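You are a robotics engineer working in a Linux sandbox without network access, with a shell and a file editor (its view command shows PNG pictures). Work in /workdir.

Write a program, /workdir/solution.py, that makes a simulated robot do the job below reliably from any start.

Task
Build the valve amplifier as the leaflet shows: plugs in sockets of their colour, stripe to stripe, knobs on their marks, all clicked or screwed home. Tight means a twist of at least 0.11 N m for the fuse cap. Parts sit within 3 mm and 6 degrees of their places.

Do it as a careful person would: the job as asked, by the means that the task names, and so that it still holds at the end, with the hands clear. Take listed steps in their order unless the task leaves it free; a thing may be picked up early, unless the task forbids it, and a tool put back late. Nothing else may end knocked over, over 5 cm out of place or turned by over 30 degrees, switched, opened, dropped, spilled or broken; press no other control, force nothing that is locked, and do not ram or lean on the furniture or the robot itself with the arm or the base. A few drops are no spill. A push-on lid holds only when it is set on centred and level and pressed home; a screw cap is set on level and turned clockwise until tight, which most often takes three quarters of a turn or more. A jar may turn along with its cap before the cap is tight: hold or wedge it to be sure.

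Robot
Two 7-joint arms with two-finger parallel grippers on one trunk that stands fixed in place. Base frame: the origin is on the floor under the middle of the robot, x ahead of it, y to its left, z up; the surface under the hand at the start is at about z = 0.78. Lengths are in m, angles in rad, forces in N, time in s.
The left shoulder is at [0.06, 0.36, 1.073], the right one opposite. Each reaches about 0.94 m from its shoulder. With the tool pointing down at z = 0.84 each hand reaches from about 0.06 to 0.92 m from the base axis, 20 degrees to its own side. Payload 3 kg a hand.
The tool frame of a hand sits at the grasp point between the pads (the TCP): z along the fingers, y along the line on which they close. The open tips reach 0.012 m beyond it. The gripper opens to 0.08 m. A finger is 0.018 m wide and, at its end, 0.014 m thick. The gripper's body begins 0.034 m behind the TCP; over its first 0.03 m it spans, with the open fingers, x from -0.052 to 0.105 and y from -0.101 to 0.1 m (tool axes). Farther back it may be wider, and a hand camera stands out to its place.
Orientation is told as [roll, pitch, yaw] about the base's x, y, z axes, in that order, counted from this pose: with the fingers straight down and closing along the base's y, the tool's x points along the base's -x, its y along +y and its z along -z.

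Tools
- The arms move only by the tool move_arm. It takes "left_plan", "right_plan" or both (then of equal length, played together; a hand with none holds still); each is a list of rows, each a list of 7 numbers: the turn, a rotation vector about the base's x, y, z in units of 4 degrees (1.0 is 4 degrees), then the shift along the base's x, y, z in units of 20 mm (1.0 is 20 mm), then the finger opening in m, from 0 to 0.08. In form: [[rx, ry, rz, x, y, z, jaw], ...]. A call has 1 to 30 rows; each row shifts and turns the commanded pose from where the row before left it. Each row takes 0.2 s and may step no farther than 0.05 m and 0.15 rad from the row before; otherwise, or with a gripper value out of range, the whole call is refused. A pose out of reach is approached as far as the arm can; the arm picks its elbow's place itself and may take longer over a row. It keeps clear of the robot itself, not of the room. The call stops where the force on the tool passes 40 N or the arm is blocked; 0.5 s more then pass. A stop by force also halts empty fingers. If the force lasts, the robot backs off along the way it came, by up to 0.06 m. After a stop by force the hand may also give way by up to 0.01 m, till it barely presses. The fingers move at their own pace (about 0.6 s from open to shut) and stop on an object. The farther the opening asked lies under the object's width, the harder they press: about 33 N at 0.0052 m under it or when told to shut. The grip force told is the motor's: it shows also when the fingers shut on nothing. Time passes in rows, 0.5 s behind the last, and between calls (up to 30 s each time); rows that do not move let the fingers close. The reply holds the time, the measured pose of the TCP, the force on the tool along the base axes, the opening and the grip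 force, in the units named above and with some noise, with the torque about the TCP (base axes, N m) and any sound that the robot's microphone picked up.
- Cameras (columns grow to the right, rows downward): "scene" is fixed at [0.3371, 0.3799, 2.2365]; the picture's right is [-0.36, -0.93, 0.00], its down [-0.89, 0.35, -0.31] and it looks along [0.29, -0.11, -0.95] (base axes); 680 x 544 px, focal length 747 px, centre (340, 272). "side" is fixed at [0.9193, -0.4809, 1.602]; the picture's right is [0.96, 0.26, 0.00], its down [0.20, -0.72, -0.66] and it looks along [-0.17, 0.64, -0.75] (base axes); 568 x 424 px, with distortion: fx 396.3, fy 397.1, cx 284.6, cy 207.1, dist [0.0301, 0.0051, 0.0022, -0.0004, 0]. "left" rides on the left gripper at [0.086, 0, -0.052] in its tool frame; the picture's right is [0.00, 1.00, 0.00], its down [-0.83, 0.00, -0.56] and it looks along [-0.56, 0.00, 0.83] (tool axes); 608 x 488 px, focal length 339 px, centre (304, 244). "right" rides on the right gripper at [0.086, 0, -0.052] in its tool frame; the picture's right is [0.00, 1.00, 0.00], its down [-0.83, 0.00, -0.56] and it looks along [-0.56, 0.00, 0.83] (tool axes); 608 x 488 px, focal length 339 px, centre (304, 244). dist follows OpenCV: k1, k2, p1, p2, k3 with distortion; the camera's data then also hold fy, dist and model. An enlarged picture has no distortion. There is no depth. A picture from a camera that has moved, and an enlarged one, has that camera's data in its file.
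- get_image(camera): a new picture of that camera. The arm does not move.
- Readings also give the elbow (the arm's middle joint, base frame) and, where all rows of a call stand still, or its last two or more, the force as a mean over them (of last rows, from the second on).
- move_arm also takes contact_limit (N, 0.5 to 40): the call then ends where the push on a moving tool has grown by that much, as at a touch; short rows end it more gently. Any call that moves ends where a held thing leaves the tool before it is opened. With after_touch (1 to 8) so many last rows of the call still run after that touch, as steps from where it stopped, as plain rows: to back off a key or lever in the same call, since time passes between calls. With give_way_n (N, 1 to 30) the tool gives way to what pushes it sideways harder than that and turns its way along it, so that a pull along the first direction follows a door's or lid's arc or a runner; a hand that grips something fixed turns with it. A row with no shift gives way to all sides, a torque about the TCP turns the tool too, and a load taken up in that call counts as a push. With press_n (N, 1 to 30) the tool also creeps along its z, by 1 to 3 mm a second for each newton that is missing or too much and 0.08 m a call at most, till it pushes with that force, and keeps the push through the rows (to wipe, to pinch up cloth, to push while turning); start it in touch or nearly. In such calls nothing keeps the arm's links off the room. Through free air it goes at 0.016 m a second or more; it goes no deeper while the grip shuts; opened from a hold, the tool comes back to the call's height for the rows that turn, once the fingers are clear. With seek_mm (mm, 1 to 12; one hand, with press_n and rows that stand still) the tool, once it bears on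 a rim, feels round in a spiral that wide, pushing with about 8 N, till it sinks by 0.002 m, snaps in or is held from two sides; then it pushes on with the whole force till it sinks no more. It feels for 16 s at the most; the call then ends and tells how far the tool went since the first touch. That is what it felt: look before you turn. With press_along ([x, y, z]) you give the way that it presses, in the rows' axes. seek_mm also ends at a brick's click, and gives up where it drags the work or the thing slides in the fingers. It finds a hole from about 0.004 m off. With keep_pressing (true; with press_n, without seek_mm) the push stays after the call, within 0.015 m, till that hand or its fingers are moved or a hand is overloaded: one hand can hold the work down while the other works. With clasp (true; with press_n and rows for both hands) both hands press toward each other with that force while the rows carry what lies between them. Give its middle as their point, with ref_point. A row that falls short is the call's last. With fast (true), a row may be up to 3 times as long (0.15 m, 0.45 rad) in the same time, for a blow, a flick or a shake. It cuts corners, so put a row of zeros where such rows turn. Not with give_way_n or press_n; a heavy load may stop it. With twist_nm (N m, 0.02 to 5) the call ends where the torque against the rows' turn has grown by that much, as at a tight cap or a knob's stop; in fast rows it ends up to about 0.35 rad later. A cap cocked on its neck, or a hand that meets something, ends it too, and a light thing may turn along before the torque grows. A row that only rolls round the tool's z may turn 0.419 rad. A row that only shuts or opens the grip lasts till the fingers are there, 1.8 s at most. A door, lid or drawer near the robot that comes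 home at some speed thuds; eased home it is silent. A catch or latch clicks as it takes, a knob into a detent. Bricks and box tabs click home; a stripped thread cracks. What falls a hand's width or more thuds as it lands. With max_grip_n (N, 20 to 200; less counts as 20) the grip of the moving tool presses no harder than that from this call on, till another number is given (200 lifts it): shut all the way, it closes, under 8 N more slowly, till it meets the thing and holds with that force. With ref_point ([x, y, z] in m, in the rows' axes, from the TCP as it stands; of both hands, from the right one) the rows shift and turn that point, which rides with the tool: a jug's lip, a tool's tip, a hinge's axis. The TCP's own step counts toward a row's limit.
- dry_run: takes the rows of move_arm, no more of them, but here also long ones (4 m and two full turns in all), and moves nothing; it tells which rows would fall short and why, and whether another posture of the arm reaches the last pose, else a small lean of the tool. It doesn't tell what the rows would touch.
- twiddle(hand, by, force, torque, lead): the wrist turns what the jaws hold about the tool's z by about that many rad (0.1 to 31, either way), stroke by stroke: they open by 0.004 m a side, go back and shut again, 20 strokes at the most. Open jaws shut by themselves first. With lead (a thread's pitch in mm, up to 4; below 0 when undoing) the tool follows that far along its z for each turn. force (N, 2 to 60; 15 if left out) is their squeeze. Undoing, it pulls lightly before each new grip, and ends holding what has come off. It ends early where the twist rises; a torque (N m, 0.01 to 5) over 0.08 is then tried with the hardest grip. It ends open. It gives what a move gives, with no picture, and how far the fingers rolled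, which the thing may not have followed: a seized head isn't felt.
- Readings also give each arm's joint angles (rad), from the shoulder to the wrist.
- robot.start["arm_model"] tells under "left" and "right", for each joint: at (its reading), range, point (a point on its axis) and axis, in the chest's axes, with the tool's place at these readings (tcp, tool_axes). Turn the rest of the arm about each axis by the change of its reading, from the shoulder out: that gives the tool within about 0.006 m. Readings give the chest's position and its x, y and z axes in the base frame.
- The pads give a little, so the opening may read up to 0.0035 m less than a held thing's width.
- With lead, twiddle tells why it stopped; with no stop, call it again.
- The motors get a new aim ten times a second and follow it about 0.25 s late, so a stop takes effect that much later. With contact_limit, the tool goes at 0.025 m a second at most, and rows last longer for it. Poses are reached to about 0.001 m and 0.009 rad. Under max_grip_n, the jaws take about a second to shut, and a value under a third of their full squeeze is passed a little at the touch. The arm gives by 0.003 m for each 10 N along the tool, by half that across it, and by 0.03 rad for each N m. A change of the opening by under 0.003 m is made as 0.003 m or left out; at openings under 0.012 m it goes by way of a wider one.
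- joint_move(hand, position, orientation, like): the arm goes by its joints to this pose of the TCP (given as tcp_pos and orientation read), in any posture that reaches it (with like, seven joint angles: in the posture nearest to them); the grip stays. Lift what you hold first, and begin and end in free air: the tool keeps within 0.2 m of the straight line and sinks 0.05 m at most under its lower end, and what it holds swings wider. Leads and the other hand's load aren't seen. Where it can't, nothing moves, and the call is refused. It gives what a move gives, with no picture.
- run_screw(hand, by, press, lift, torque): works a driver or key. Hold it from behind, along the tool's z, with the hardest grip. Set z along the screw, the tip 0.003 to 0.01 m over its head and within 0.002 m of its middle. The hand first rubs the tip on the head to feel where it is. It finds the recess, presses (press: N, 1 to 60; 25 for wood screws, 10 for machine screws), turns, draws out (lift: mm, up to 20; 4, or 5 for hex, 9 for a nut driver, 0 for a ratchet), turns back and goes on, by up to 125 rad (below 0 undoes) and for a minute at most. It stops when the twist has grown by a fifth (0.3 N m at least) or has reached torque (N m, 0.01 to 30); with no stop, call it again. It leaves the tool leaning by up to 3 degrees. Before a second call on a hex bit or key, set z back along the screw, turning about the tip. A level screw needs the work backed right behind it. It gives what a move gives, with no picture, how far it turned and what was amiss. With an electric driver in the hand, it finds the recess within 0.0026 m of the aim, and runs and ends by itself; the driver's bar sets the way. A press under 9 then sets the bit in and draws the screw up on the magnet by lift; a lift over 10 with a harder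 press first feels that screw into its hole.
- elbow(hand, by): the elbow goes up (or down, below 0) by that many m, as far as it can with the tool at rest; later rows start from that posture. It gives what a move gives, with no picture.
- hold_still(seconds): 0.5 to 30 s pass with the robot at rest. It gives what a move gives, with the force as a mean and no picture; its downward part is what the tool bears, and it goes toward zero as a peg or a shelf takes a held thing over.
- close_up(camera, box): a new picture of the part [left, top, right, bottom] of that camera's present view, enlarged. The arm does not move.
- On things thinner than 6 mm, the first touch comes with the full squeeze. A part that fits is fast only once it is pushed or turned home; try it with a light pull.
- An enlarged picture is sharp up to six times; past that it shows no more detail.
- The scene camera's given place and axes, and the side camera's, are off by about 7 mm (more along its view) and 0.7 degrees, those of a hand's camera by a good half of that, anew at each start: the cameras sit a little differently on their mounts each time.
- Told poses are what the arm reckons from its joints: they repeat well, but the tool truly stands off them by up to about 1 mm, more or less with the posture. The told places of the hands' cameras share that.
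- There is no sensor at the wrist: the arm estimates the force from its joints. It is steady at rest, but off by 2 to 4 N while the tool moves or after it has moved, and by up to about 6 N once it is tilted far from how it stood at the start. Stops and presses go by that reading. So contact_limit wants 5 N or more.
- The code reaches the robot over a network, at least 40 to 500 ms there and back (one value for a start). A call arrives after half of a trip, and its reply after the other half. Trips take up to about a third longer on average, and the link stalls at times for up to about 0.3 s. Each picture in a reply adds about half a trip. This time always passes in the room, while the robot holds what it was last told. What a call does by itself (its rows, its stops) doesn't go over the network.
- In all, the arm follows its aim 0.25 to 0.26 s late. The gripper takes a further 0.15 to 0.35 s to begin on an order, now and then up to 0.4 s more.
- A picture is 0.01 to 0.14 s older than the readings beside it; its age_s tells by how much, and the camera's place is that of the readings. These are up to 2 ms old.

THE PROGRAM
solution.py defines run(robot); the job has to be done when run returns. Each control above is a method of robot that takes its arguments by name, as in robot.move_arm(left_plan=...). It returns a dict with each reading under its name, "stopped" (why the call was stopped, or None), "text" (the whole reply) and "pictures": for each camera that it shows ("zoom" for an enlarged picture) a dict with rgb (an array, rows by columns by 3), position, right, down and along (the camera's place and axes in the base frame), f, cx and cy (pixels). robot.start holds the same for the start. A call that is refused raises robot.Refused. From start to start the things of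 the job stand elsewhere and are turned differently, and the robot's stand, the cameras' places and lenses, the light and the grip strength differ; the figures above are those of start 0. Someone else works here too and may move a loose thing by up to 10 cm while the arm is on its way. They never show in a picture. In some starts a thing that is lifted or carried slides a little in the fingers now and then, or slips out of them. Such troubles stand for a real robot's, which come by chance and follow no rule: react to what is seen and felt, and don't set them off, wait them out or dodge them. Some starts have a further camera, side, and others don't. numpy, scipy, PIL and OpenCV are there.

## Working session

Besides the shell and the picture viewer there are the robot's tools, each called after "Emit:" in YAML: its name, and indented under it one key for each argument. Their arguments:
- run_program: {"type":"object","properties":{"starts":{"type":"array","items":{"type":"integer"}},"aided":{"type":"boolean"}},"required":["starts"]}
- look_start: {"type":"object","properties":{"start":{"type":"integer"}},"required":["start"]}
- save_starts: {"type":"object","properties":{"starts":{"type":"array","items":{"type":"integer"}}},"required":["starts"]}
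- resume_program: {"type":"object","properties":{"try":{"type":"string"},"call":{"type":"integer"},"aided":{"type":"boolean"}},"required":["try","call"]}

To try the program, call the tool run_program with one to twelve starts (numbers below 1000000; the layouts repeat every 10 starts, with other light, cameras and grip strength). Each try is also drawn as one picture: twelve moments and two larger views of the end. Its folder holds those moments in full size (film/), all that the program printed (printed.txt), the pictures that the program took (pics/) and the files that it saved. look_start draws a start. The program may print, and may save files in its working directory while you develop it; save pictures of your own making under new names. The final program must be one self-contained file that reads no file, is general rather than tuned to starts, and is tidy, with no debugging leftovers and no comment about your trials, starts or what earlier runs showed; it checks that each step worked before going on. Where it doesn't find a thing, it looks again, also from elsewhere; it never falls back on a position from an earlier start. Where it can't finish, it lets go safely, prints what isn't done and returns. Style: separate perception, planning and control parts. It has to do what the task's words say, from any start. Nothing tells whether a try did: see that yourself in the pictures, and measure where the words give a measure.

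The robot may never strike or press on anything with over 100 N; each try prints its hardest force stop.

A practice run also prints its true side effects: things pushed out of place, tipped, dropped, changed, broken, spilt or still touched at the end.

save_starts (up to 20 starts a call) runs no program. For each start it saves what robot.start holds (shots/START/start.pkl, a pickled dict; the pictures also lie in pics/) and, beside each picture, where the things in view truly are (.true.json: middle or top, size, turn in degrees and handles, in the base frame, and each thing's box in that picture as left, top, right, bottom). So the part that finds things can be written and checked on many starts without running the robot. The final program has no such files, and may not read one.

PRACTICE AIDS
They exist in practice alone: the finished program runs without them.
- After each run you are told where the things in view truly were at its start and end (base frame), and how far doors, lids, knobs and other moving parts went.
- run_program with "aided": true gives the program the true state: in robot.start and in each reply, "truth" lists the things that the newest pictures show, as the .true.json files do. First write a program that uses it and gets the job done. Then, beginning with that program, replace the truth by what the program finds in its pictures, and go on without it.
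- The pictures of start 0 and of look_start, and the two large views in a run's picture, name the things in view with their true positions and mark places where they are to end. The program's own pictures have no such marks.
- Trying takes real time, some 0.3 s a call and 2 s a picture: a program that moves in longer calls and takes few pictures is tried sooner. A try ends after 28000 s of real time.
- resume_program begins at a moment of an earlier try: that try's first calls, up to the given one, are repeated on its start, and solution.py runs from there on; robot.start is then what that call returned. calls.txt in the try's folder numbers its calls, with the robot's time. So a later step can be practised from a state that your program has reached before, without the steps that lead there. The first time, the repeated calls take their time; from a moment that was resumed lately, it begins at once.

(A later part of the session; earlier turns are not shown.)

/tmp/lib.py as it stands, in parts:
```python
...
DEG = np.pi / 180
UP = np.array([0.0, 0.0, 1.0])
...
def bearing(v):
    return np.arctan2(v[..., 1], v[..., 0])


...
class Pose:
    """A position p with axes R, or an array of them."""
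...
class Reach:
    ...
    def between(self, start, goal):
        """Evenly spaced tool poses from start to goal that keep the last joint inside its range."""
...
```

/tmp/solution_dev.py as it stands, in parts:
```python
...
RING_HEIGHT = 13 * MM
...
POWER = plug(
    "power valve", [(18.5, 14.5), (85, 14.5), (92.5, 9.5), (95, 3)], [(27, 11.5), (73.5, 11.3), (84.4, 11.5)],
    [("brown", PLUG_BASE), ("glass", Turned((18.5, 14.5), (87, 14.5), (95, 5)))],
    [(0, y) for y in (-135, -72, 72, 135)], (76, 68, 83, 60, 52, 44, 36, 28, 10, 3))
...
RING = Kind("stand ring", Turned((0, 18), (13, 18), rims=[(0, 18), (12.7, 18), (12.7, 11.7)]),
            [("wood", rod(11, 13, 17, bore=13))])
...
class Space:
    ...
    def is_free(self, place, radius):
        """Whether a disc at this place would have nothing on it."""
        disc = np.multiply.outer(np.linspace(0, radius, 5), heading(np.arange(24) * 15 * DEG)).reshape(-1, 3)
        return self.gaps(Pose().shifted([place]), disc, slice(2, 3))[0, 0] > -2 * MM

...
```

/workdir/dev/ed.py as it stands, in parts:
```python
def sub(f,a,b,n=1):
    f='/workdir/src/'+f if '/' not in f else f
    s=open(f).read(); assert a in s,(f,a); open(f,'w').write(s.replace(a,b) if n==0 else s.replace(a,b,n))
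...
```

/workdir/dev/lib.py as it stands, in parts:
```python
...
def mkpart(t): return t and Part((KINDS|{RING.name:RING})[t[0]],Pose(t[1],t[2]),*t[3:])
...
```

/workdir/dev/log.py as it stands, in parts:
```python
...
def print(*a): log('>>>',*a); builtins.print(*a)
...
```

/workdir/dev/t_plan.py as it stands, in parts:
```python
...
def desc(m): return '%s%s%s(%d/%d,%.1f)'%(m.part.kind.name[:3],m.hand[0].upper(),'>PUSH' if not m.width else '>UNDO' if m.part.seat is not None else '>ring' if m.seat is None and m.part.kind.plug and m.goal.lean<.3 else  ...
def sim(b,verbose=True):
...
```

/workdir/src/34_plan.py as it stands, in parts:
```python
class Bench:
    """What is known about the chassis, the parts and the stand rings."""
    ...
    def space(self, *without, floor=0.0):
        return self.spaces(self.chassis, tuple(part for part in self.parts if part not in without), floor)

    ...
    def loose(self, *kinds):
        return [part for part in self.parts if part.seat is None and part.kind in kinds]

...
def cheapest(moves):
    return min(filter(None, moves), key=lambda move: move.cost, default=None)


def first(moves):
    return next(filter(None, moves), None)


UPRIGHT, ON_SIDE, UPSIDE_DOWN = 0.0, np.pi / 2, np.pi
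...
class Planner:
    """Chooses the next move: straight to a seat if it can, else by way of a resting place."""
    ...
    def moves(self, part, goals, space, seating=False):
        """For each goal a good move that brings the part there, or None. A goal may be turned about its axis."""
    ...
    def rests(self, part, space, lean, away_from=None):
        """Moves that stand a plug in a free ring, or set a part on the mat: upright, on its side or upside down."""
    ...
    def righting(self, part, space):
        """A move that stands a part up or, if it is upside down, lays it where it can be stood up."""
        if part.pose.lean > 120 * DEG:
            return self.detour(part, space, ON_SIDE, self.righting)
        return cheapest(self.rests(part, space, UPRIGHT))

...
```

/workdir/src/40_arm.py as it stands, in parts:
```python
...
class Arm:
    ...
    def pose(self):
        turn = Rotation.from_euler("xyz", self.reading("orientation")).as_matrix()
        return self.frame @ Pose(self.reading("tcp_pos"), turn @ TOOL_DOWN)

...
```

```bash
cd /workdir && wc -l src/*.py && cat src/34_plan.py
```

```text
   145 src/00_head.py
   259 src/10_kit.py
   151 src/20_view.py
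   108 src/22_chassis.py
   316 src/24_fit.py
   152 src/26_search.py
   117 src/28_measure.py
    93 src/30_reach.py
   224 src/32_space.py
   339 src/34_plan.py
    81 src/36_sight.py
   223 src/40_arm.py
   123 src/42_lookout.py
   195 src/44_fitter.py
    74 src/46_run.py
  2600 total
class Bench:
    """What is known about the chassis, the parts and the stand rings."""

    def __init__(self, chassis):
        self.chassis, self.parts = chassis, []
        self.spaces = lru_cache(4)(Space)

    def space(self, *without, floor=0.0):
        return self.spaces(self.chassis, tuple(part for part in self.parts if part not in without), floor)

    def swap(self, old, new):
        self.parts = [part for part in self.parts if part is not old] + ([new] if new else [])
        return new

    def loose(self, *kinds):
        return [part for part in self.parts if part.seat is None and part.kind in kinds]

    def built(self):
        return [part for part in self.parts if part.seat is not None]

    def missing(self, kind):
        return len(kind.seats) - sum(part.kind is kind for part in self.parts)

    def free_seats(self, kind):
        taken = [part.seat for part in self.parts if part.kind is kind]
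        return [seat for seat in range(len(kind.seats)) if seat not in taken]

    def seat_pose(self, kind, seat):
        return self.chassis @ Pose(kind.seats[seat])

    def neighbours(self, part, gap, built=False):
        """The loose parts, and the built ones if asked, that are within this gap of a part, the nearest first."""
        others = self.loose(*LEAFLET) + built * self.built()
        gaps = {other: gap_between(part, other) for other in others if other is not part}
        return sorted((other for other in gaps if gaps[other] < gap), key=gaps.get)


def gap_between(a, b):
    spines = [part.pose.apply(np.linspace(0, 2 * part.kind.middle, 9)) for part in (a, b)]
    return level_distance(spines[0][:, None], spines[1]).min() - a.kind.shape.radius - b.kind.shape.radius


@dataclass
class Move:
    """One hand takes a part and sets it down again or, where the width is nil, pushes it along with shut fingers."""
    part: Part
    hand: str
    grip: Pose              # the tool in the part's frame
    width: float
    goal: Pose
    cost: float
    seat: int = None


def cheapest(moves):
    return min(filter(None, moves), key=lambda move: move.cost, default=None)


def first(moves):
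    return next(filter(None, moves), None)


UPRIGHT, ON_SIDE, UPSIDE_DOWN = 0.0, np.pi / 2, np.pi
LEAST_GAP = 2.5 * MM        # between a part and each open finger
PUSH_GAP = 5 * MM           # between a part and the shut fingers before they push it


@cache
def gripping_points(width, gap=LEAST_GAP):
    """The hand, with the fingers both on a part and open."""
    return np.concatenate([hand_points(width + 2 * gap), solid_points(finger_solids(width)[:2], 6.5 * MM)])


@cache
def grip_styles(kind):
    """Tool poses in a part's frame that pinch it along its y axis, the widths held, and their costs.

    There are two rows of costs: for a move to a resting place and for one to the seat.
    """
    # Columns: tilt, skew and slope of the tool in degrees; height, sideways shift and retreat of the pads in mm.
    rows = grid(range(-180, 180, 10 if kind.plug else 5), [0], [0], kind.grip_heights / MM, [0], [0, 2.5, 5, 7.5, 9.5])
    if kind is COVER:
        crooked = grid(range(-45, 46, 5), range(-24, 25, 8), range(-14, 15, 7), [40, 46, 51], range(-21, 22, 7), [0])
        rows = np.vstack([rows, crooked])
    (tilt, skew, slope), (height, aside, retreat) = rows.T[:3] * DEG, rows.T[3:] * MM
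    axes, askew = rot_z(skew) @ rot_x(slope) @ rot_y(tilt) @ TOOL_DOWN, np.hypot(skew, slope)
    grips = Pose(np.column_stack([aside, 0 * aside, height]) - (PAD_AHEAD + retreat)[:, None] * axes[..., 2], axes)
    points, rank = skin(kind.shape, 1 * MM), abs(height[:, None] - kind.grip_heights).argmin(axis=1)
    widths = np.array([np.ptp(points[abs(points[:, 2] - z) < 10 * MM, 0]) for z in kind.grip_heights])[rank]
    pinched = [grips.apply(7.5 * MM * UP) + side * (widths / 2 - 4 * MM)[:, None] * axes[..., 1] for side in (-1, 1)]
    sound = [k for k in np.flatnonzero(kind.shape.holds(np.array(pinched)).all(axis=0))
             if not kind.shape.holds(grips[k].apply(HAND_POINTS), 4 * MM).any()]
    widths = np.minimum((widths + 18 * MM * np.sin(askew)) / np.cos(askew), FULL_OPENING - 2 * LEAST_GAP).round(3)
    costs = (0.06 * rank + 6 * askew + 0.015 * (retreat / MM) ** 2
             + 0.002 * (aside / MM) ** 2 + 0.006 * ((height - kind.grip_heights[rank]) / MM) ** 2)
    seating = tilt_cost(grips) + np.where((askew > 0) | (tilt != 0) & (kind.fastening == "screw"), np.inf, 0)
    if kind is KNOB:        # the flats of its skirt would turn it, so it is built in with the pads above them
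        lowest = grips.apply(finger_solids(0)[0][0].hull)[..., 2].min(axis=1)
        grips = grips.raised(np.maximum(KNOB_SKIRT + 1 * MM - lowest, 0) * (rank == 0))
        seating += np.where(rank == 0, 0, np.inf)
        costs += np.where((rank == 0) & (retreat > 6 * MM), np.inf, 0)
    return grips[sound], widths[sound], np.array([costs, costs + seating])[:, sound]


def tilt_cost(tools):
    tilt = np.pi - tools.lean
    return np.where(tilt < 72 * DEG, 0.25 * tilt + 0.5 * tilt ** 2, np.inf)


class Planner:
    """Chooses the next move: straight to a seat if it can, else by way of a resting place."""

    BETWEEN_ARMS = np.array([0.6, 0.0, 0.0])
    NEAR = 0.09             # a part within this distance may be in the hand's way
    DETOUR = 0.6            # the cost of setting a part down on the way

    def __init__(self, bench, reaches):
        self.bench, self.reaches = bench, reaches
        self.random, self.whim = np.random.default_rng(0), 0.0
        self.hemmed_in = None

    def add_costs(self, costs, hand, space, widths, tools, budget):
        """Adds how awkward it is to hold a part at these tool poses. What passes the budget becomes infinite."""
        shape, tools, reach = tools.p.shape[:-1], Pose.stack([tools]), self.reaches[hand]
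        costs, widths = np.broadcast_to(costs, shape).flatten(), np.broadcast_to(widths, shape).ravel()
        slope, whims = abs(tools.R[:, 2, 1]), self.whim * self.random.random(len(costs))
        costs += np.where(slope < 0.55, 2 * slope + tilt_cost(tools) + whims, np.inf)
        some = np.flatnonzero(costs < budget)
        if len(some):
            posture = reach.posture(tools[some])
            ease = np.minimum(posture.ease, reach.posture(tools[some].raised(0.08)).ease)
            clear = (ease > 0) & ~space.at_lamp(tools[some].raised(0.08))
            clear[clear] = space.gaps(posture.forearm[clear], FOREARM_POINTS, slice(-1, None))[0] > 10 * MM
            costs[some] += np.where(clear, 0.8 * (1 - ease) + 4 * (ease < STRAINED), np.inf)
        for width in np.unique(widths):
            some = (costs < budget) & (widths == width)
            room = space.room(tools[some], gripping_points(width))
            costs[some] += np.where(room > 0, 1.2 * (1 - room), np.inf)
        return np.where(costs < budget, costs, np.inf).reshape(shape)

    def moves(self, part, goals, space, seating=False):
        """For each goal a good move that brings the part there, or None. A goal may be turned about its axis."""
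        kind, best = part.kind, [None] * len(goals)
        if not goals or space.covers(part):
            return best
        turns = np.arange(0, 360, 90 if kind is COVER else 10) * DEG
        picking = turns + (0 if part.standing or kind is COVER else bearing(part.pose.R[2]))
        askew = 1 - np.cos(kind.symmetry * (turns - picking[:, None]))
        stripe_averted = kind.plug * (np.cos(turns) < 0.8)
        askew = np.where(askew < 1e-3, 0.25 * stripe_averted, np.inf) if seating else 0.2 * askew * part.standing
        starts, ends = part.pose @ spins(picking), Pose.stack(goals)[:, None, None] @ spins(turns)
        risks = space.hazard(Pose.stack(goals).p)[:, None, None] * (not seating)
        styles, widths, costs = grip_styles(kind)
        costs = costs[int(seating)]
        bounds = costs + sum(tilt_cost(poses @ styles[:, None]).min(axis=1) for poses in (starts, ends[0]))
        order = np.argsort(bounds)
        for some, hand in itertools.product(np.split(order, np.arange(2, 30) ** 3), HANDS):
            budget = cheapest(best).cost + 0.3 if any(best) else 12
            some = some[bounds[some] < budget - 0.3]
            if not len(some):
                continue
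            tools = starts @ styles[some, None]
            at_start = self.add_costs(costs[some, None], hand, space, widths[some, None], tools, budget)
            useful = np.isfinite(at_start).any(axis=1)
            some, paired = some[useful], at_start[useful, :, None] + askew
            tools = ends @ styles[some, None]
            totals = self.add_costs(paired.min(axis=1) + risks, hand, space, widths[some, None], tools, budget)
            for goal, total in enumerate(totals if totals.size else ()):
                for style, turn in zip(*np.unravel_index(np.argsort(total, axis=None)[:3], total.shape)):
                    if total[style, turn] < (best[goal].cost if best[goal] else np.inf):
                        grip = Pose(R=rot_z(picking[paired[style, :, turn].argmin()])) @ styles[some[style]]
                        end = tools[goal, style, turn] @ grip.inverse()
                        move = Move(part, hand, grip, widths[some[style]], end, total[style, turn])
                        best[goal] = move if self.can_carry(move, space) else best[goal]
        return best

    def can_carry(self, move, space):
        points = np.concatenate([hand_points(move.width)[::3], load_points(move.part.kind, move.grip)])
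        start, end = move.part.pose @ move.grip, move.goal @ move.grip
        return route(self.reaches[move.hand], space, start, end, points, loaded=True) is not None

    def seating(self, part, space):
        seats = self.bench.free_seats(part.kind)[:1 if part.kind is KNOB else None]
        moves = self.moves(part, [self.bench.seat_pose(part.kind, seat) for seat in seats], space, seating=True)
        return cheapest(replace(move, seat=seat) for move, seat in zip(moves, seats) if move)

    def rests(self, part, space, lean, away_from=None):
        """Moves that stand a plug in a free ring, or set a part on the mat: upright, on its side or upside down."""
        kind, wishes = part.kind, [part.middle, self.BETWEEN_ARMS, space.roomiest]
        if lean == ON_SIDE:
            goals = [spot @ lying_pose(kind, yaw * DEG)
                     for spot in space.bare_spots(kind.size + 6 * MM, wishes) for yaw in range(0, 360, 45)]
        elif kind.plug:
            tops = [ring.pose.p + RING_HEIGHT * UP for ring in self.bench.loose(RING) if lean == UPRIGHT]
            goals = [Pose(top, self.bench.chassis.R) for top in tops if space.is_free(top, kind.shape.radius)]
        else:
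            goals = [spot if lean == UPRIGHT else end_for_end(spot, kind.shape)
                     for spot in space.bare_spots(kind.width / 2 + 12 * MM, 3 * wishes)]
        if away_from:
            goals = [goal for goal in goals if gap_between(replace(part, pose=goal), away_from) > self.NEAR]
        return sorted(filter(None, self.moves(part, goals, space)), key=lambda move: move.cost)

    def detour(self, part, space, lean, onward):
        """The best move to a resting place, counting the cost of going on from there."""
        options = (replace(move, cost=move.cost + self.DETOUR + after.cost)
                   for move in self.rests(part, space, lean) if (after := onward(replace(part, pose=move.goal), space)))
        return cheapest(itertools.islice(options, 8 if part.standing else 4))

    def likely_seating(self, part, space):
        """A move to a seat for a part whose way round may not be known yet."""
        turns = (0, 90, 180, 270) if part.kind.mark and not part.marked else (0,)
        return first(self.seating(replace(part, pose=part.pose @ Pose(R=rot_z(turn * DEG))), space) for turn in turns)

    def righting(self, part, space):
        """A move that stands a part up or, if it is upside down, lays it where it can be stood up."""
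        if part.pose.lean > 120 * DEG:
            return self.detour(part, space, ON_SIDE, self.righting)
        return cheapest(self.rests(part, space, UPRIGHT))

    def advance(self, part, space):
        """The best move that brings a part nearer to its seat, or None."""
        mark_hidden = part.kind.mark and not part.marked and part.doubt <= MEASURED
        direct = self.likely_seating(part, space) if part.standing and not mark_hidden else None
        if direct and direct.cost < 2 * self.DETOUR:
            return replace(direct, part=part)
        known = replace(part, mark_seen=part.mark_seen * part.standing)
        move = cheapest([direct, self.detour(known, space, UPRIGHT, self.likely_seating)])
        for lean in (ON_SIDE, UPSIDE_DOWN):
            if not move and part.pose.lean > lean - 60 * DEG:
                move = self.detour(part, space, lean, self.righting)
        if not move:
            move = cheapest(self.rests(part, space, UPRIGHT))
            move = move if move and (move.cost > 4 * self.DETOUR or not part.standing) else None
        return move and replace(move, part=part)

    def push(self, part, space, way):
        """The best move that pushes a part this way, or None."""
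        rows = grid(range(0, 360, 15), range(-45, 46, 15), [-14, 0, 14], [9, 6, 3], [-5, 0, 5])
        (yaw, tilt, slope), (depth, aside) = rows.T[:3] * DEG, rows.T[3:] * MM
        axes = rot_z(yaw + self.bench.chassis.yaw) @ rot_x(slope) @ rot_y(tilt) @ TOOL_DOWN
        line = Pose(part.middle, rot_z(bearing(way)))
        body = (line.inverse() @ part.pose).apply(skin(part.kind.shape, 3 * MM))
        tips = Pose(np.zeros((len(axes), 3)), line.R.T @ axes).apply(solid_points(finger_solids(0)[:2], 20 * MM))
        rear = body[abs(body[:, 1]) < 20 * MM, 0].min() - PUSH_GAP
        places = np.column_stack([rear - tips[..., 0].max(axis=1), aside - tips[..., 1].mean(axis=1),
                                  -depth - tips[..., 2].min(axis=1)])
        tools = Pose(line.apply(places), axes)
        grips = part.pose.inverse() @ tools
        moves = []
        for hand in HANDS:
            costs = 0.25 * (abs(aside) - depth + 9 * MM) / MM + abs(axes[..., 1] @ unit(way))
            for travelled in spaced(0, way, 10 * MM):
                costs = self.add_costs(costs, hand, space, 0.0, tools.shifted(travelled), 30)
                costs[np.argsort(costs)[600:]] = np.inf
            clear = (k for k in np.argsort(costs)
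                     if costs[k] < np.inf and not part.kind.shape.holds(grips[k].apply(hand_points(0)), 1 * MM).any())
            moves.append(first(Move(part, hand, grips[k], 0.0, part.pose.shifted(way), costs[k]) for k in clear))
        return cheapest(moves)

    def dislodge(self, part, space):
        """A push toward the nearest place at which a part could be gripped, or None."""
        lengthwise = part.pose.yaw if abs(part.pose.axis[2]) > 0.87 else bearing(part.pose.axis)
        along_chassis = np.arange(0, 360, 90) * DEG + self.bench.chassis.yaw - lengthwise
        turns = np.concatenate([np.arange(0, 360, 15) * DEG, along_chassis])
        turns, distances = grid(turns, np.array([25, 45, 65, 85, 110, 160]) * MM).T
        directions = heading(lengthwise + turns)
        ways, legs = distances[:, None] * directions, np.minimum(distances, 45 * MM)
        rolling_off = abs(np.sin(turns)) * np.maximum(directions @ -self.bench.chassis.R[:, 0], 0) * (not part.standing)
        costs = (10 * distances + 0.8 * abs(np.sin(2 * turns)) + 2 * space.hazard(part.middle + ways) + 4 * rolling_off
                 + self.whim * self.random.random(len(ways)))
        push = cache(lambda turn, distance: self.push(part, space, heading(lengthwise + turn) * (distance + PUSH_GAP)))
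        options = (k for k in np.argsort(costs) if space.lets_slide(part, ways[k]) and push(turns[k], legs[k]))
        return first(push(turns[k], legs[k]) for k in itertools.islice(options, 30)
                     if self.advance(replace(part, pose=part.pose.shifted(ways[k])), space))

    def clear_away(self, other, part):
        return first(cheapest(self.rests(other, self.bench.space(other), lean, part)) for lean in (UPRIGHT, ON_SIDE))

    def make_way(self, part, plan, undoing):
        """The move that a plan has for a part or, before it, one that clears away a part which thwarts that plan."""
        def move_without(others):
            return plan(part, self.bench.space(part, *others))

        near = blocking = self.bench.neighbours(part, self.NEAR, undoing)
        move = move_without([])
        if move or not near or not move_without(near):
            return move
        for other in sorted(near[::-1], key=lambda other: np.inf if other.seat is None else LEAFLET.index(other.kind)):
            rest = [some for some in blocking if some is not other]
            encloses = other.kind is SHIELD and any(gap_between(other, some) < -20 * MM for some in rest)
            blocking = rest if rest and not encloses and move_without(rest) else blocking
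        order = sorted(blocking, key=lambda other: -LEAFLET.index(other.kind)) + self.bench.neighbours(part, self.NEAR)
        return first(self.clear_away(other, part) for other in order)

    def move_for(self, parts):
        """A move for one of these parts, or for one that is in its way. What has fallen on the deck comes first."""
        def rank(part):
            return 1 if part.standing else 0 if part.middle[2] > self.bench.chassis.p[2] else 2

        for _, group in itertools.groupby(sorted(parts, key=rank), rank):
            if move := cheapest(self.advance(part, self.bench.space(part)) for part in group):
                return move
        for undoing, plan, part in itertools.product((False, True), (self.advance, self.dislodge), parts):
            if move := self.make_way(part, plan, undoing):
                self.hemmed_in = part
                return move
        return None

    def next_move(self, kind):
        """The next move toward building in this kind of part, or None. A part for which way was made keeps its turn."""
        parts = self.bench.loose(kind)
        waiting = [part for part in parts
                   if self.hemmed_in and level_distance(part.middle, self.hemmed_in.middle) < 20 * MM]
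        return self.move_for(waiting) or self.move_for([part for part in parts if part not in waiting])

    def can_hold(self, hand, space, width, tool):
        """Whether a hand has both the reach and the room to hold a part with the tool at this pose."""
        tools = tool.raised(np.array([0, 0.08]))
        return self.reaches[hand].posture(tools).ease.min() > 0 and space.room(tools, hand_points(width))[0] > 0

    @staticmethod
    def opening(space, width, tool):
        """The widest useful opening for which the fingers have room."""
        gaps = [gap for gap in (9 * MM, 6 * MM, 4 * MM)
                if space.room(Pose.stack([tool]), gripping_points(width, gap))[0] >= 0.5]
        return min(width + 2 * max(gaps, default=LEAST_GAP), FULL_OPENING)

    def stroke(self, hand, space, kind, tool):
        """Where a clockwise stroke about the tool's axis should begin, and how far it may turn."""
        turns = np.arange(-40, 41, 2) * DEG
        tools = tool @ spins(turns)
        free = space.room(tools, gripping_points(kind.width, 7 * MM)) >= 0.5
        free &= self.reaches[hand].posture(tools).ease > 0
        stretches = ndimage.label(free | (abs(turns) < 3 * DEG))[0]
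        begin, end = np.flatnonzero(stretches == stretches[len(turns) // 2])[[0, -1]]
        spare = max(end - begin - 18, 0) // 2
        return tools[begin + spare], float(np.clip(turns[end - spare] - turns[begin + spare], 6 * DEG, 36 * DEG))
```

```bash
cd /workdir && cat dev/t_67.py && cat dev/t_plan.py && cat dev/t_drop.py && cat dev/ed.py
```

```text
from t_plan import *
ch,parts=pickle.load(open('/workdir/dev/b67.pkl','rb')); b=Bench(Pose(*ch)); b.parts=[mkpart(t) for t in parts]
q=b.loose(POWER)[0]; P=Planner(b,reaches)
near=b.neighbours(q,P.NEAR,True); print([(p.kind.name,p.middle,gap_between(q,p)) for p in near])
for wo in ([],near):
    sp=b.space(q,*wo); print('covers',sp.covers(q))
    styles,widths,costs=grip_styles(q.kind); starts=q.pose@spins(np.arange(0,360,10)*DEG+bearing(q.pose.R[2]))
    for h in HANDS:
        tools=starts@styles[:,None]
        c=P.add_costs(costs[0][:,None],h,sp,widths[:,None],tools,30); print(h,np.isfinite(c).sum(),c.min())
        if np.isfinite(c).any():
            for k in np.argsort(c,axis=None)[:4]:
                i,j=np.unravel_index(k,c.shape); print('  ',c[i,j],tools[i,j].axis,tools[i,j].R[:,1],styles[i].p)
    for lean in (UPRIGHT,ON_SIDE): print(lean,[desc(m) for m in P.rests(q,sp,lean)][:5])
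    print(P.advance(q,sp) is not None,P.dislodge(q,sp) is not None)
for o in near: m=P.clear_away(o,q); print(o.kind.name,m and desc(m))
from lib import *
KINDS[RING.name]=RING
B=pickle.load(open('/workdir/dev/benches.pkl','rb'))
s=pickle.load(open('/workdir/shots/0/start.pkl','rb')); reaches={h:Reach(s['arm_model'][h],s['chest position']) for h in HANDS}
def mkbench(st):
    ch,parts=B[st]; b=Bench(Pose(*ch)); b.parts=[Part(KINDS[n],Pose(p,R),sc,mark_seen=1) for n,p,R,sc in parts]; return b
def desc(m): return '%s%s%s(%d/%d,%.1f)'%(m.part.kind.name[:3],m.hand[0].upper(),'>PUSH' if not m.width else '>UNDO' if m.part.seat is not None else '>ring' if m.seat is None and m.part.kind.plug and m.goal.lean<.3 else '>mat' if m.seat is None else m.seat,180-(m.part.pose@m.grip).lean/DEG+.5,180-(m.goal@m.grip).lean/DEG+.5,m.cost)
def sim(b,verbose=True):
    P=Planner(b,reaches); o=[]; t=time.time(); ok=True
    for kind in LEAFLET:
        for i in range(16):
            if not b.free_seats(kind): break
            m=P.next_move(kind)
            if m is None: o.append('FAIL '+kind.name+str([q.middle.round(3) for q in b.loose(kind)])); ok=False; break
            o.append(desc(m)); os.environ.get('V') and print(o[-1],'%.0f'%(time.time()-t),end=' ',flush=True)
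            if kind is FUSE_CAP and m.seat is not None: o.append('stroke %.0f'%(P.stroke(m.hand,b.space(m.part),kind,m.goal@m.grip)[1]/DEG))
            b.swap(m.part,replace(m.part,pose=m.goal,seat=m.seat))
        else: o.append('LOOP'); ok=False
    if verbose: print('%.0fs'%(time.time()-t),*o,flush=True)
    return ok,o
if __name__=='__main__':
    for st in [int(a) for a in sys.argv[1:]] or STARTS[:10]:
        print(st,end=' '); sim(mkbench(st))
from top import *
def pk(q): return (q.kind.name,q.pose.p,q.pose.R,q.score,q.doubt,q.seat,q.mark_seen)
def states(st):
    f='/tmp/states%d.pkl'%st
    if os.path.exists(f): return pickle.load(open(f,'rb'))
    b=mkbench(st); P=Planner(b,reaches); out=[]
    for kind in LEAFLET:
        while b.free_seats(kind):
            m=P.next_move(kind)
            if not m: print('FAIL',st,kind.name); break
            pts=np.concatenate([hand_points(m.width)[::3],load_points(m.part.kind,m.grip)])
            if m.width:
                path=route(reaches[m.hand],b.space(m.part),m.part.pose@m.grip,m.goal@m.grip,pts,True)
                rows=Pose.stack(Arm.paced(path,40*MM))@m.grip.inverse()
                out.append(([pk(q) for q in b.parts if q is not m.part],m.part.kind.name,rows.p,rows.R))
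            b.swap(m.part,replace(m.part,pose=m.goal,seat=m.seat))
    pickle.dump(out,open(f,'wb')); return out
def settle(sp,kind,xy,yaw,rnd):
    pts=skin(kind.shape,3*MM)-kind.middle
    long=kind.plug or kind is SHIELD
    lean0=np.pi/2 if kind.plug else rnd.choice([0,np.pi/2,np.pi],p=[.45,.4,.15])
    def rest(x):
        leans=lean0+(np.arange(-40,41,2)*DEG if long and lean0==np.pi/2 else np.zeros(1))
        P=Pose(np.tile([x[0],x[1],0.],(len(leans),1)),rot_z(x[2])@rot_y(leans)); W=P.apply(pts)
        z=(sp.heights.ravel()[sp._cells(W)]-W[...,2]).max(axis=1); k=z.argmin(); return z[k],Pose([x[0],x[1],z[k]],P.R[k])
    def descend(x):
        z,_=rest(x)
        for i in range(260):
            y=x+rnd.normal(size=3)*[.002,.002,.05]*rnd.choice([1,2,5]); w,_=rest(y)
            if w<z-2e-4: x,z=y,w
        return x
    x=descend(np.array([*xy,yaw]))
    if lean0==np.pi/2 and kind is not COVER:
        d=heading(x[2]+rnd.choice([-1,1])*np.pi/2)*.002; z,_=rest(x)
        for i in range(int(rnd.exponential(20))):
            if rest(x+d)[0]>z+5e-4: break
            x=x+d; z,_=rest(x)
        x=descend(x)
    z,P=rest(x); return z,sp.frame.inverse()@P@Pose(-kind.middle)
def case(seed):
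    rnd=np.random.default_rng(seed); st=seed%10; S=states(st)
    while True:
        parts,name,p,R=S[rnd.integers(len(S))]; kind=KINDS[name]; b=mkbench(st); b.parts=[mkpart(t) for t in parts]; sp=b.space()
        k=rnd.integers(len(p)); q=sp.frame@Pose(p[k],R[k]); yaw=bearing(q.axis)+rnd.normal()*.4 if q.lean>.5 else rnd.uniform(0,7)
        z,pose=settle(sp,kind,q.apply(kind.middle)[:2]+rnd.normal(size=2)*.02,yaw,rnd)
        part=Part(kind,pose,.6,mark_seen=1)
        if z<.033 and sp.from_edge(part.middle)>-.01: b.swap(None,part); return b,part
def solve(b,part):
    P=Planner(b,reaches); o=[]; kind=part.kind
    loose=b.loose; b.loose=lambda *k:[part] if k==(kind,) else loose(*k)
    for i in range(14):
        m=P.next_move(kind)
        if not m: return False,o
        o.append(desc(m)); new=b.swap(m.part,replace(m.part,pose=m.goal if m.width else m.goal.shifted(-PUSH_GAP*unit(m.goal.p-m.part.pose.p)),seat=m.seat))
        if m.part is part:
            part=new
            if m.width and part.standing: return True,o
    return False,o+['LOOP']
if __name__=='__main__':
    for seed in eval(sys.argv[1]):
        b,part=case(seed); t=time.time(); l=b.chassis.inverse()@part.pose; ok,o=solve(b,part)
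        print(seed,'ok' if ok else 'FAIL',part.kind.name[:9],(l.apply(part.kind.middle)/MM).round(),'lean %d az %d'%(l.lean/DEG,bearing(l.axis)/DEG),'%.0fs'%(time.time()-t),*o,flush=True)
def sub(f,a,b,n=1):
    f='/workdir/src/'+f if '/' not in f else f
    s=open(f).read(); assert a in s,(f,a); open(f,'w').write(s.replace(a,b) if n==0 else s.replace(a,b,n))
def between(f,a,b,new):
    f='/workdir/src/'+f if '/' not in f else f
    s=open(f).read(); i=s.index(a); j=s.index(b,i) if b else len(s); open(f,'w').write(s[:i]+new+s[j:])
```

```bash
cd /workdir/dev && cat > /tmp/e1.py <<'EOF'
import sys; sys.path.insert(0,'/workdir/dev')
from ed import *
f='34_plan.py'
sub(f,'''        """Moves that stand a plug in a free ring, or set a part on the mat: upright, on its side or upside down."""
''','''        """Moves that stand a plug in a free ring, or set a part on the mat: upright, on its side or upside down.

        They come in lists, each with dearer moves than the one before.
        """
''')
sub(f,'''        return sorted(filter(None, self.moves(part, goals, space)), key=lambda move: move.cost)
''','''        while any(moves := self.moves(part, goals, space)):
            yield sorted(filter(None, moves), key=lambda move: move.cost)
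            goals = [goal for goal, move in zip(goals, moves) if not move]

    def resting(self, part, space, lean, away_from=None):
        return first(map(cheapest, self.rests(part, space, lean, away_from)))
''')
between(f,'''        options = (replace(move, cost=move.cost + self.DETOUR + after.cost)''','''    def likely_seating''','''        def best_of(moves):
            options = (replace(move, cost=move.cost + self.DETOUR + after.cost)
                       for move in moves if (after := onward(replace(part, pose=move.goal), space)))
            return cheapest(itertools.islice(options, 8 if part.standing else 4))

        return first(map(best_of, itertools.islice(self.rests(part, space, lean), 4)))

''')
sub(f,'return cheapest(self.rests(part, space, UPRIGHT))','return self.resting(part, space, UPRIGHT)')
sub(f,'move = cheapest(self.rests(part, space, UPRIGHT))','move = self.resting(part, space, UPRIGHT)')
sub(f,'first(cheapest(self.rests(other, self.bench.space(other), lean, part)) for','first(self.resting(other, self.bench.space(other), lean, part) for')
EOF
python /tmp/e1.py; grep -n "rests(" ../src/*.py; cat build.sh; cat lib.py; ./build.sh; cat > t_67.py <<'EOF'
from t_plan import *
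ch,parts=pickle.load(open('/workdir/dev/b67.pkl','rb')); b=Bench(Pose(*ch)); b.parts=[mkpart(t) for t in parts]
q=b.loose(POWER)[0]; P=Planner(b,reaches)
sp=b.space(q)
t=time.time()
for ms in P.rests(q,sp,ON_SIDE):
    print('%.0f'%(time.time()-t),[(desc(m),m.goal.p.round(2),int(bearing(m.goal.axis)/DEG),P.righting(replace(q,pose=m.goal),sp) is not None) for m in ms])
print([(r.pose.p.round(3),sp.is_free(r.pose.p+RING_HEIGHT*UP,q.kind.shape.radius)) for r in b.loose(RING)])
sim(b)
EOF
ulimit -v 1700000; OMP_NUM_THREADS=1 timeout 500 python t_67.py
```

```text
../src/34_plan.py:187:    def rests(self, part, space, lean, away_from=None):
../src/34_plan.py:209:        return first(map(cheapest, self.rests(part, space, lean, away_from)))
../src/34_plan.py:218:        return first(map(best_of, itertools.islice(self.rests(part, space, lean), 4)))
#!/bin/sh
cd /workdir; if [ "$1" = final ]; then cat src/*.py > solution.py; else cat src/*.py dev/log.py $1 > solution.py; fi; python -c "import ast;ast.parse(open('solution.py').read())"
import glob,sys,pickle,time,os
sys.path.insert(0,'/workdir/dev')
for _f in sorted(glob.glob('/workdir/src/*.py')):
    exec(compile(open(_f).read(),_f,'exec'))
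from mont import mont
np.set_printoptions(precision=4,suppress=True,linewidth=200)
def mkview(d):
    if 'png' in d: d=dict(d,rgb=cv2.imdecode(d['png'],1))
    v=View(d,d.get("white",np.ones(3)),tool=d.get('tool') and Pose(*d['tool']),opening=d.get('opening')); return v
def dataset(k):
    d=pickle.load(open(glob.glob(f'/workdir/runs/00[89]_start{k}/data.pkl')[0],'rb'))
    return [mkview(v) for v in d['survey']],Pose(*d['chassis'][0]),d['truth']
STARTS=[0,1,2,3,4,5,6,7,8,9,10,14,17]
KINDS={k.name:k for k in LEAFLET}
def tri(obs):
    A=np.zeros((3,3));b=np.zeros(3)
    for v,uv in obs:
        r=unit(v.rays(uv));M=np.eye(3)-np.outer(r,r);A+=M;b+=M@v.camera.p
    return np.linalg.solve(A,b)
def gam(rgb,g=0.5): return (255*(rgb/255.)**g).astype(np.uint8)[...,::-1].copy()
def draw(v,items,g=.6,crop=None,size=300):
    im=gam(v.rgb,g); off=np.zeros(2); k=1
    if crop is not None:
        c=v.project(crop[0]); r=crop[1]/v.pixel_size(crop[0]); k=size/2/r; off=c-r
        im=cv2.warpAffine(im,np.array([[k,0,-k*off[0]],[0,k,-k*off[1]]]),(size,size),flags=cv2.INTER_CUBIC)
    for kind,pose,*col in items:
        p,_=kind.shape.outline(pose.inverse().apply(v.camera.p),2*MM)
        p=pose.apply(p); sh=v.shows(p)
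        for q in ((v.project(p)-off)*k)[sh]: cv2.circle(im,(int(q[0]*16),int(q[1]*16)),14,col[0] if col else (255,0,255),-1,cv2.LINE_AA,4)
    return im
def label(im,t): cv2.putText(im,t,(3,14),0,.45,(0,0,0),3); cv2.putText(im,t,(3,14),0,.45,(0,255,255),1); return im
def stream(f):
    for g in sorted(glob.glob(f.replace('rec.pkl','rec*.pkl'))):
        with open(g,'rb') as h:
            while True:
                try: yield pickle.load(h)
                except (EOFError,pickle.UnpicklingError): break
def mkpart(t): return t and Part((KINDS|{RING.name:RING})[t[0]],Pose(t[1],t[2]),*t[3:])
def terr(q,truth):
    T=[t for t in truth or [] if t['name']==q.kind.name and np.linalg.norm(q.middle-t['centre'])<.025]
    if not T: return ''
    t=min(T,key=lambda t:np.linalg.norm(q.middle-t['centre']))
    return 'ERR %s lean %.0f/%d%s'%(((q.middle-t['centre'])/MM).round(1),q.pose.lean/DEG,t['tilt'],' yaw %.1f'%(wrap(q.kind.symmetry*(q.pose.yaw-(t['yaw']+90)*DEG))/q.kind.symmetry/DEG) if q.kind.symmetry and q.standing else '')
def rspace(r,q):
    return Space(Pose(*r['chassis']),[p for p in map(mkpart,r['bench']) if not(p.kind is q.kind and np.linalg.norm(p.middle-q.middle)<.012)])
0 [('powL>mat(15/10,2.1)', array([0.87, 0.33, 0.8 ]), -44, False), ('powL>mat(15/14,2.5)', array([0.86, 0.3 , 0.8 ]), 0, False), ('powL>mat(10/10,2.8)', array([0.87, 0.27, 0.8 ]), 45, False)]
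1 [('powL>mat(1/20,3.0)', array([0.9 , 0.34, 0.8 ]), -89, False), ('powL>mat(9/22,3.6)', array([0.93, 0.33, 0.8 ]), -134, True)]
[(array([0.651, 0.355, 0.789]), np.True_), (array([0.802, 0.426, 0.788]), np.True_), (array([0.727, 0.285, 0.789]), np.True_), (array([0.652, 0.285, 0.789]), np.True_), (array([0.726, 0.355, 0.789]), np.True_), (array([0.801, 0.355, 0.789]), np.True_), (array([0.801, 0.286, 0.788]), np.True_), (array([0.726, 0.425, 0.788]), np.True_), (array([0.652, 0.425, 0.788]), np.True_)]
17s powL>mat(9/22,6.3) powL>ring(22/70,3.8) powL0(30/30,1.0) driR>ring(52/40,2.6) driL1(0/0,0.0) driL>ring(34/60,3.8) driL0(10/10,0.2) valR0(5/5,0.7) valR1(15/15,1.0) conR0(43/45,2.7) conR1(9/10,0.9) conR2(19/20,1.5) pilR0(3/5,1.0) fusR>mat(2/5,1.7) fusL0(0/0,0.3) stroke 18
```

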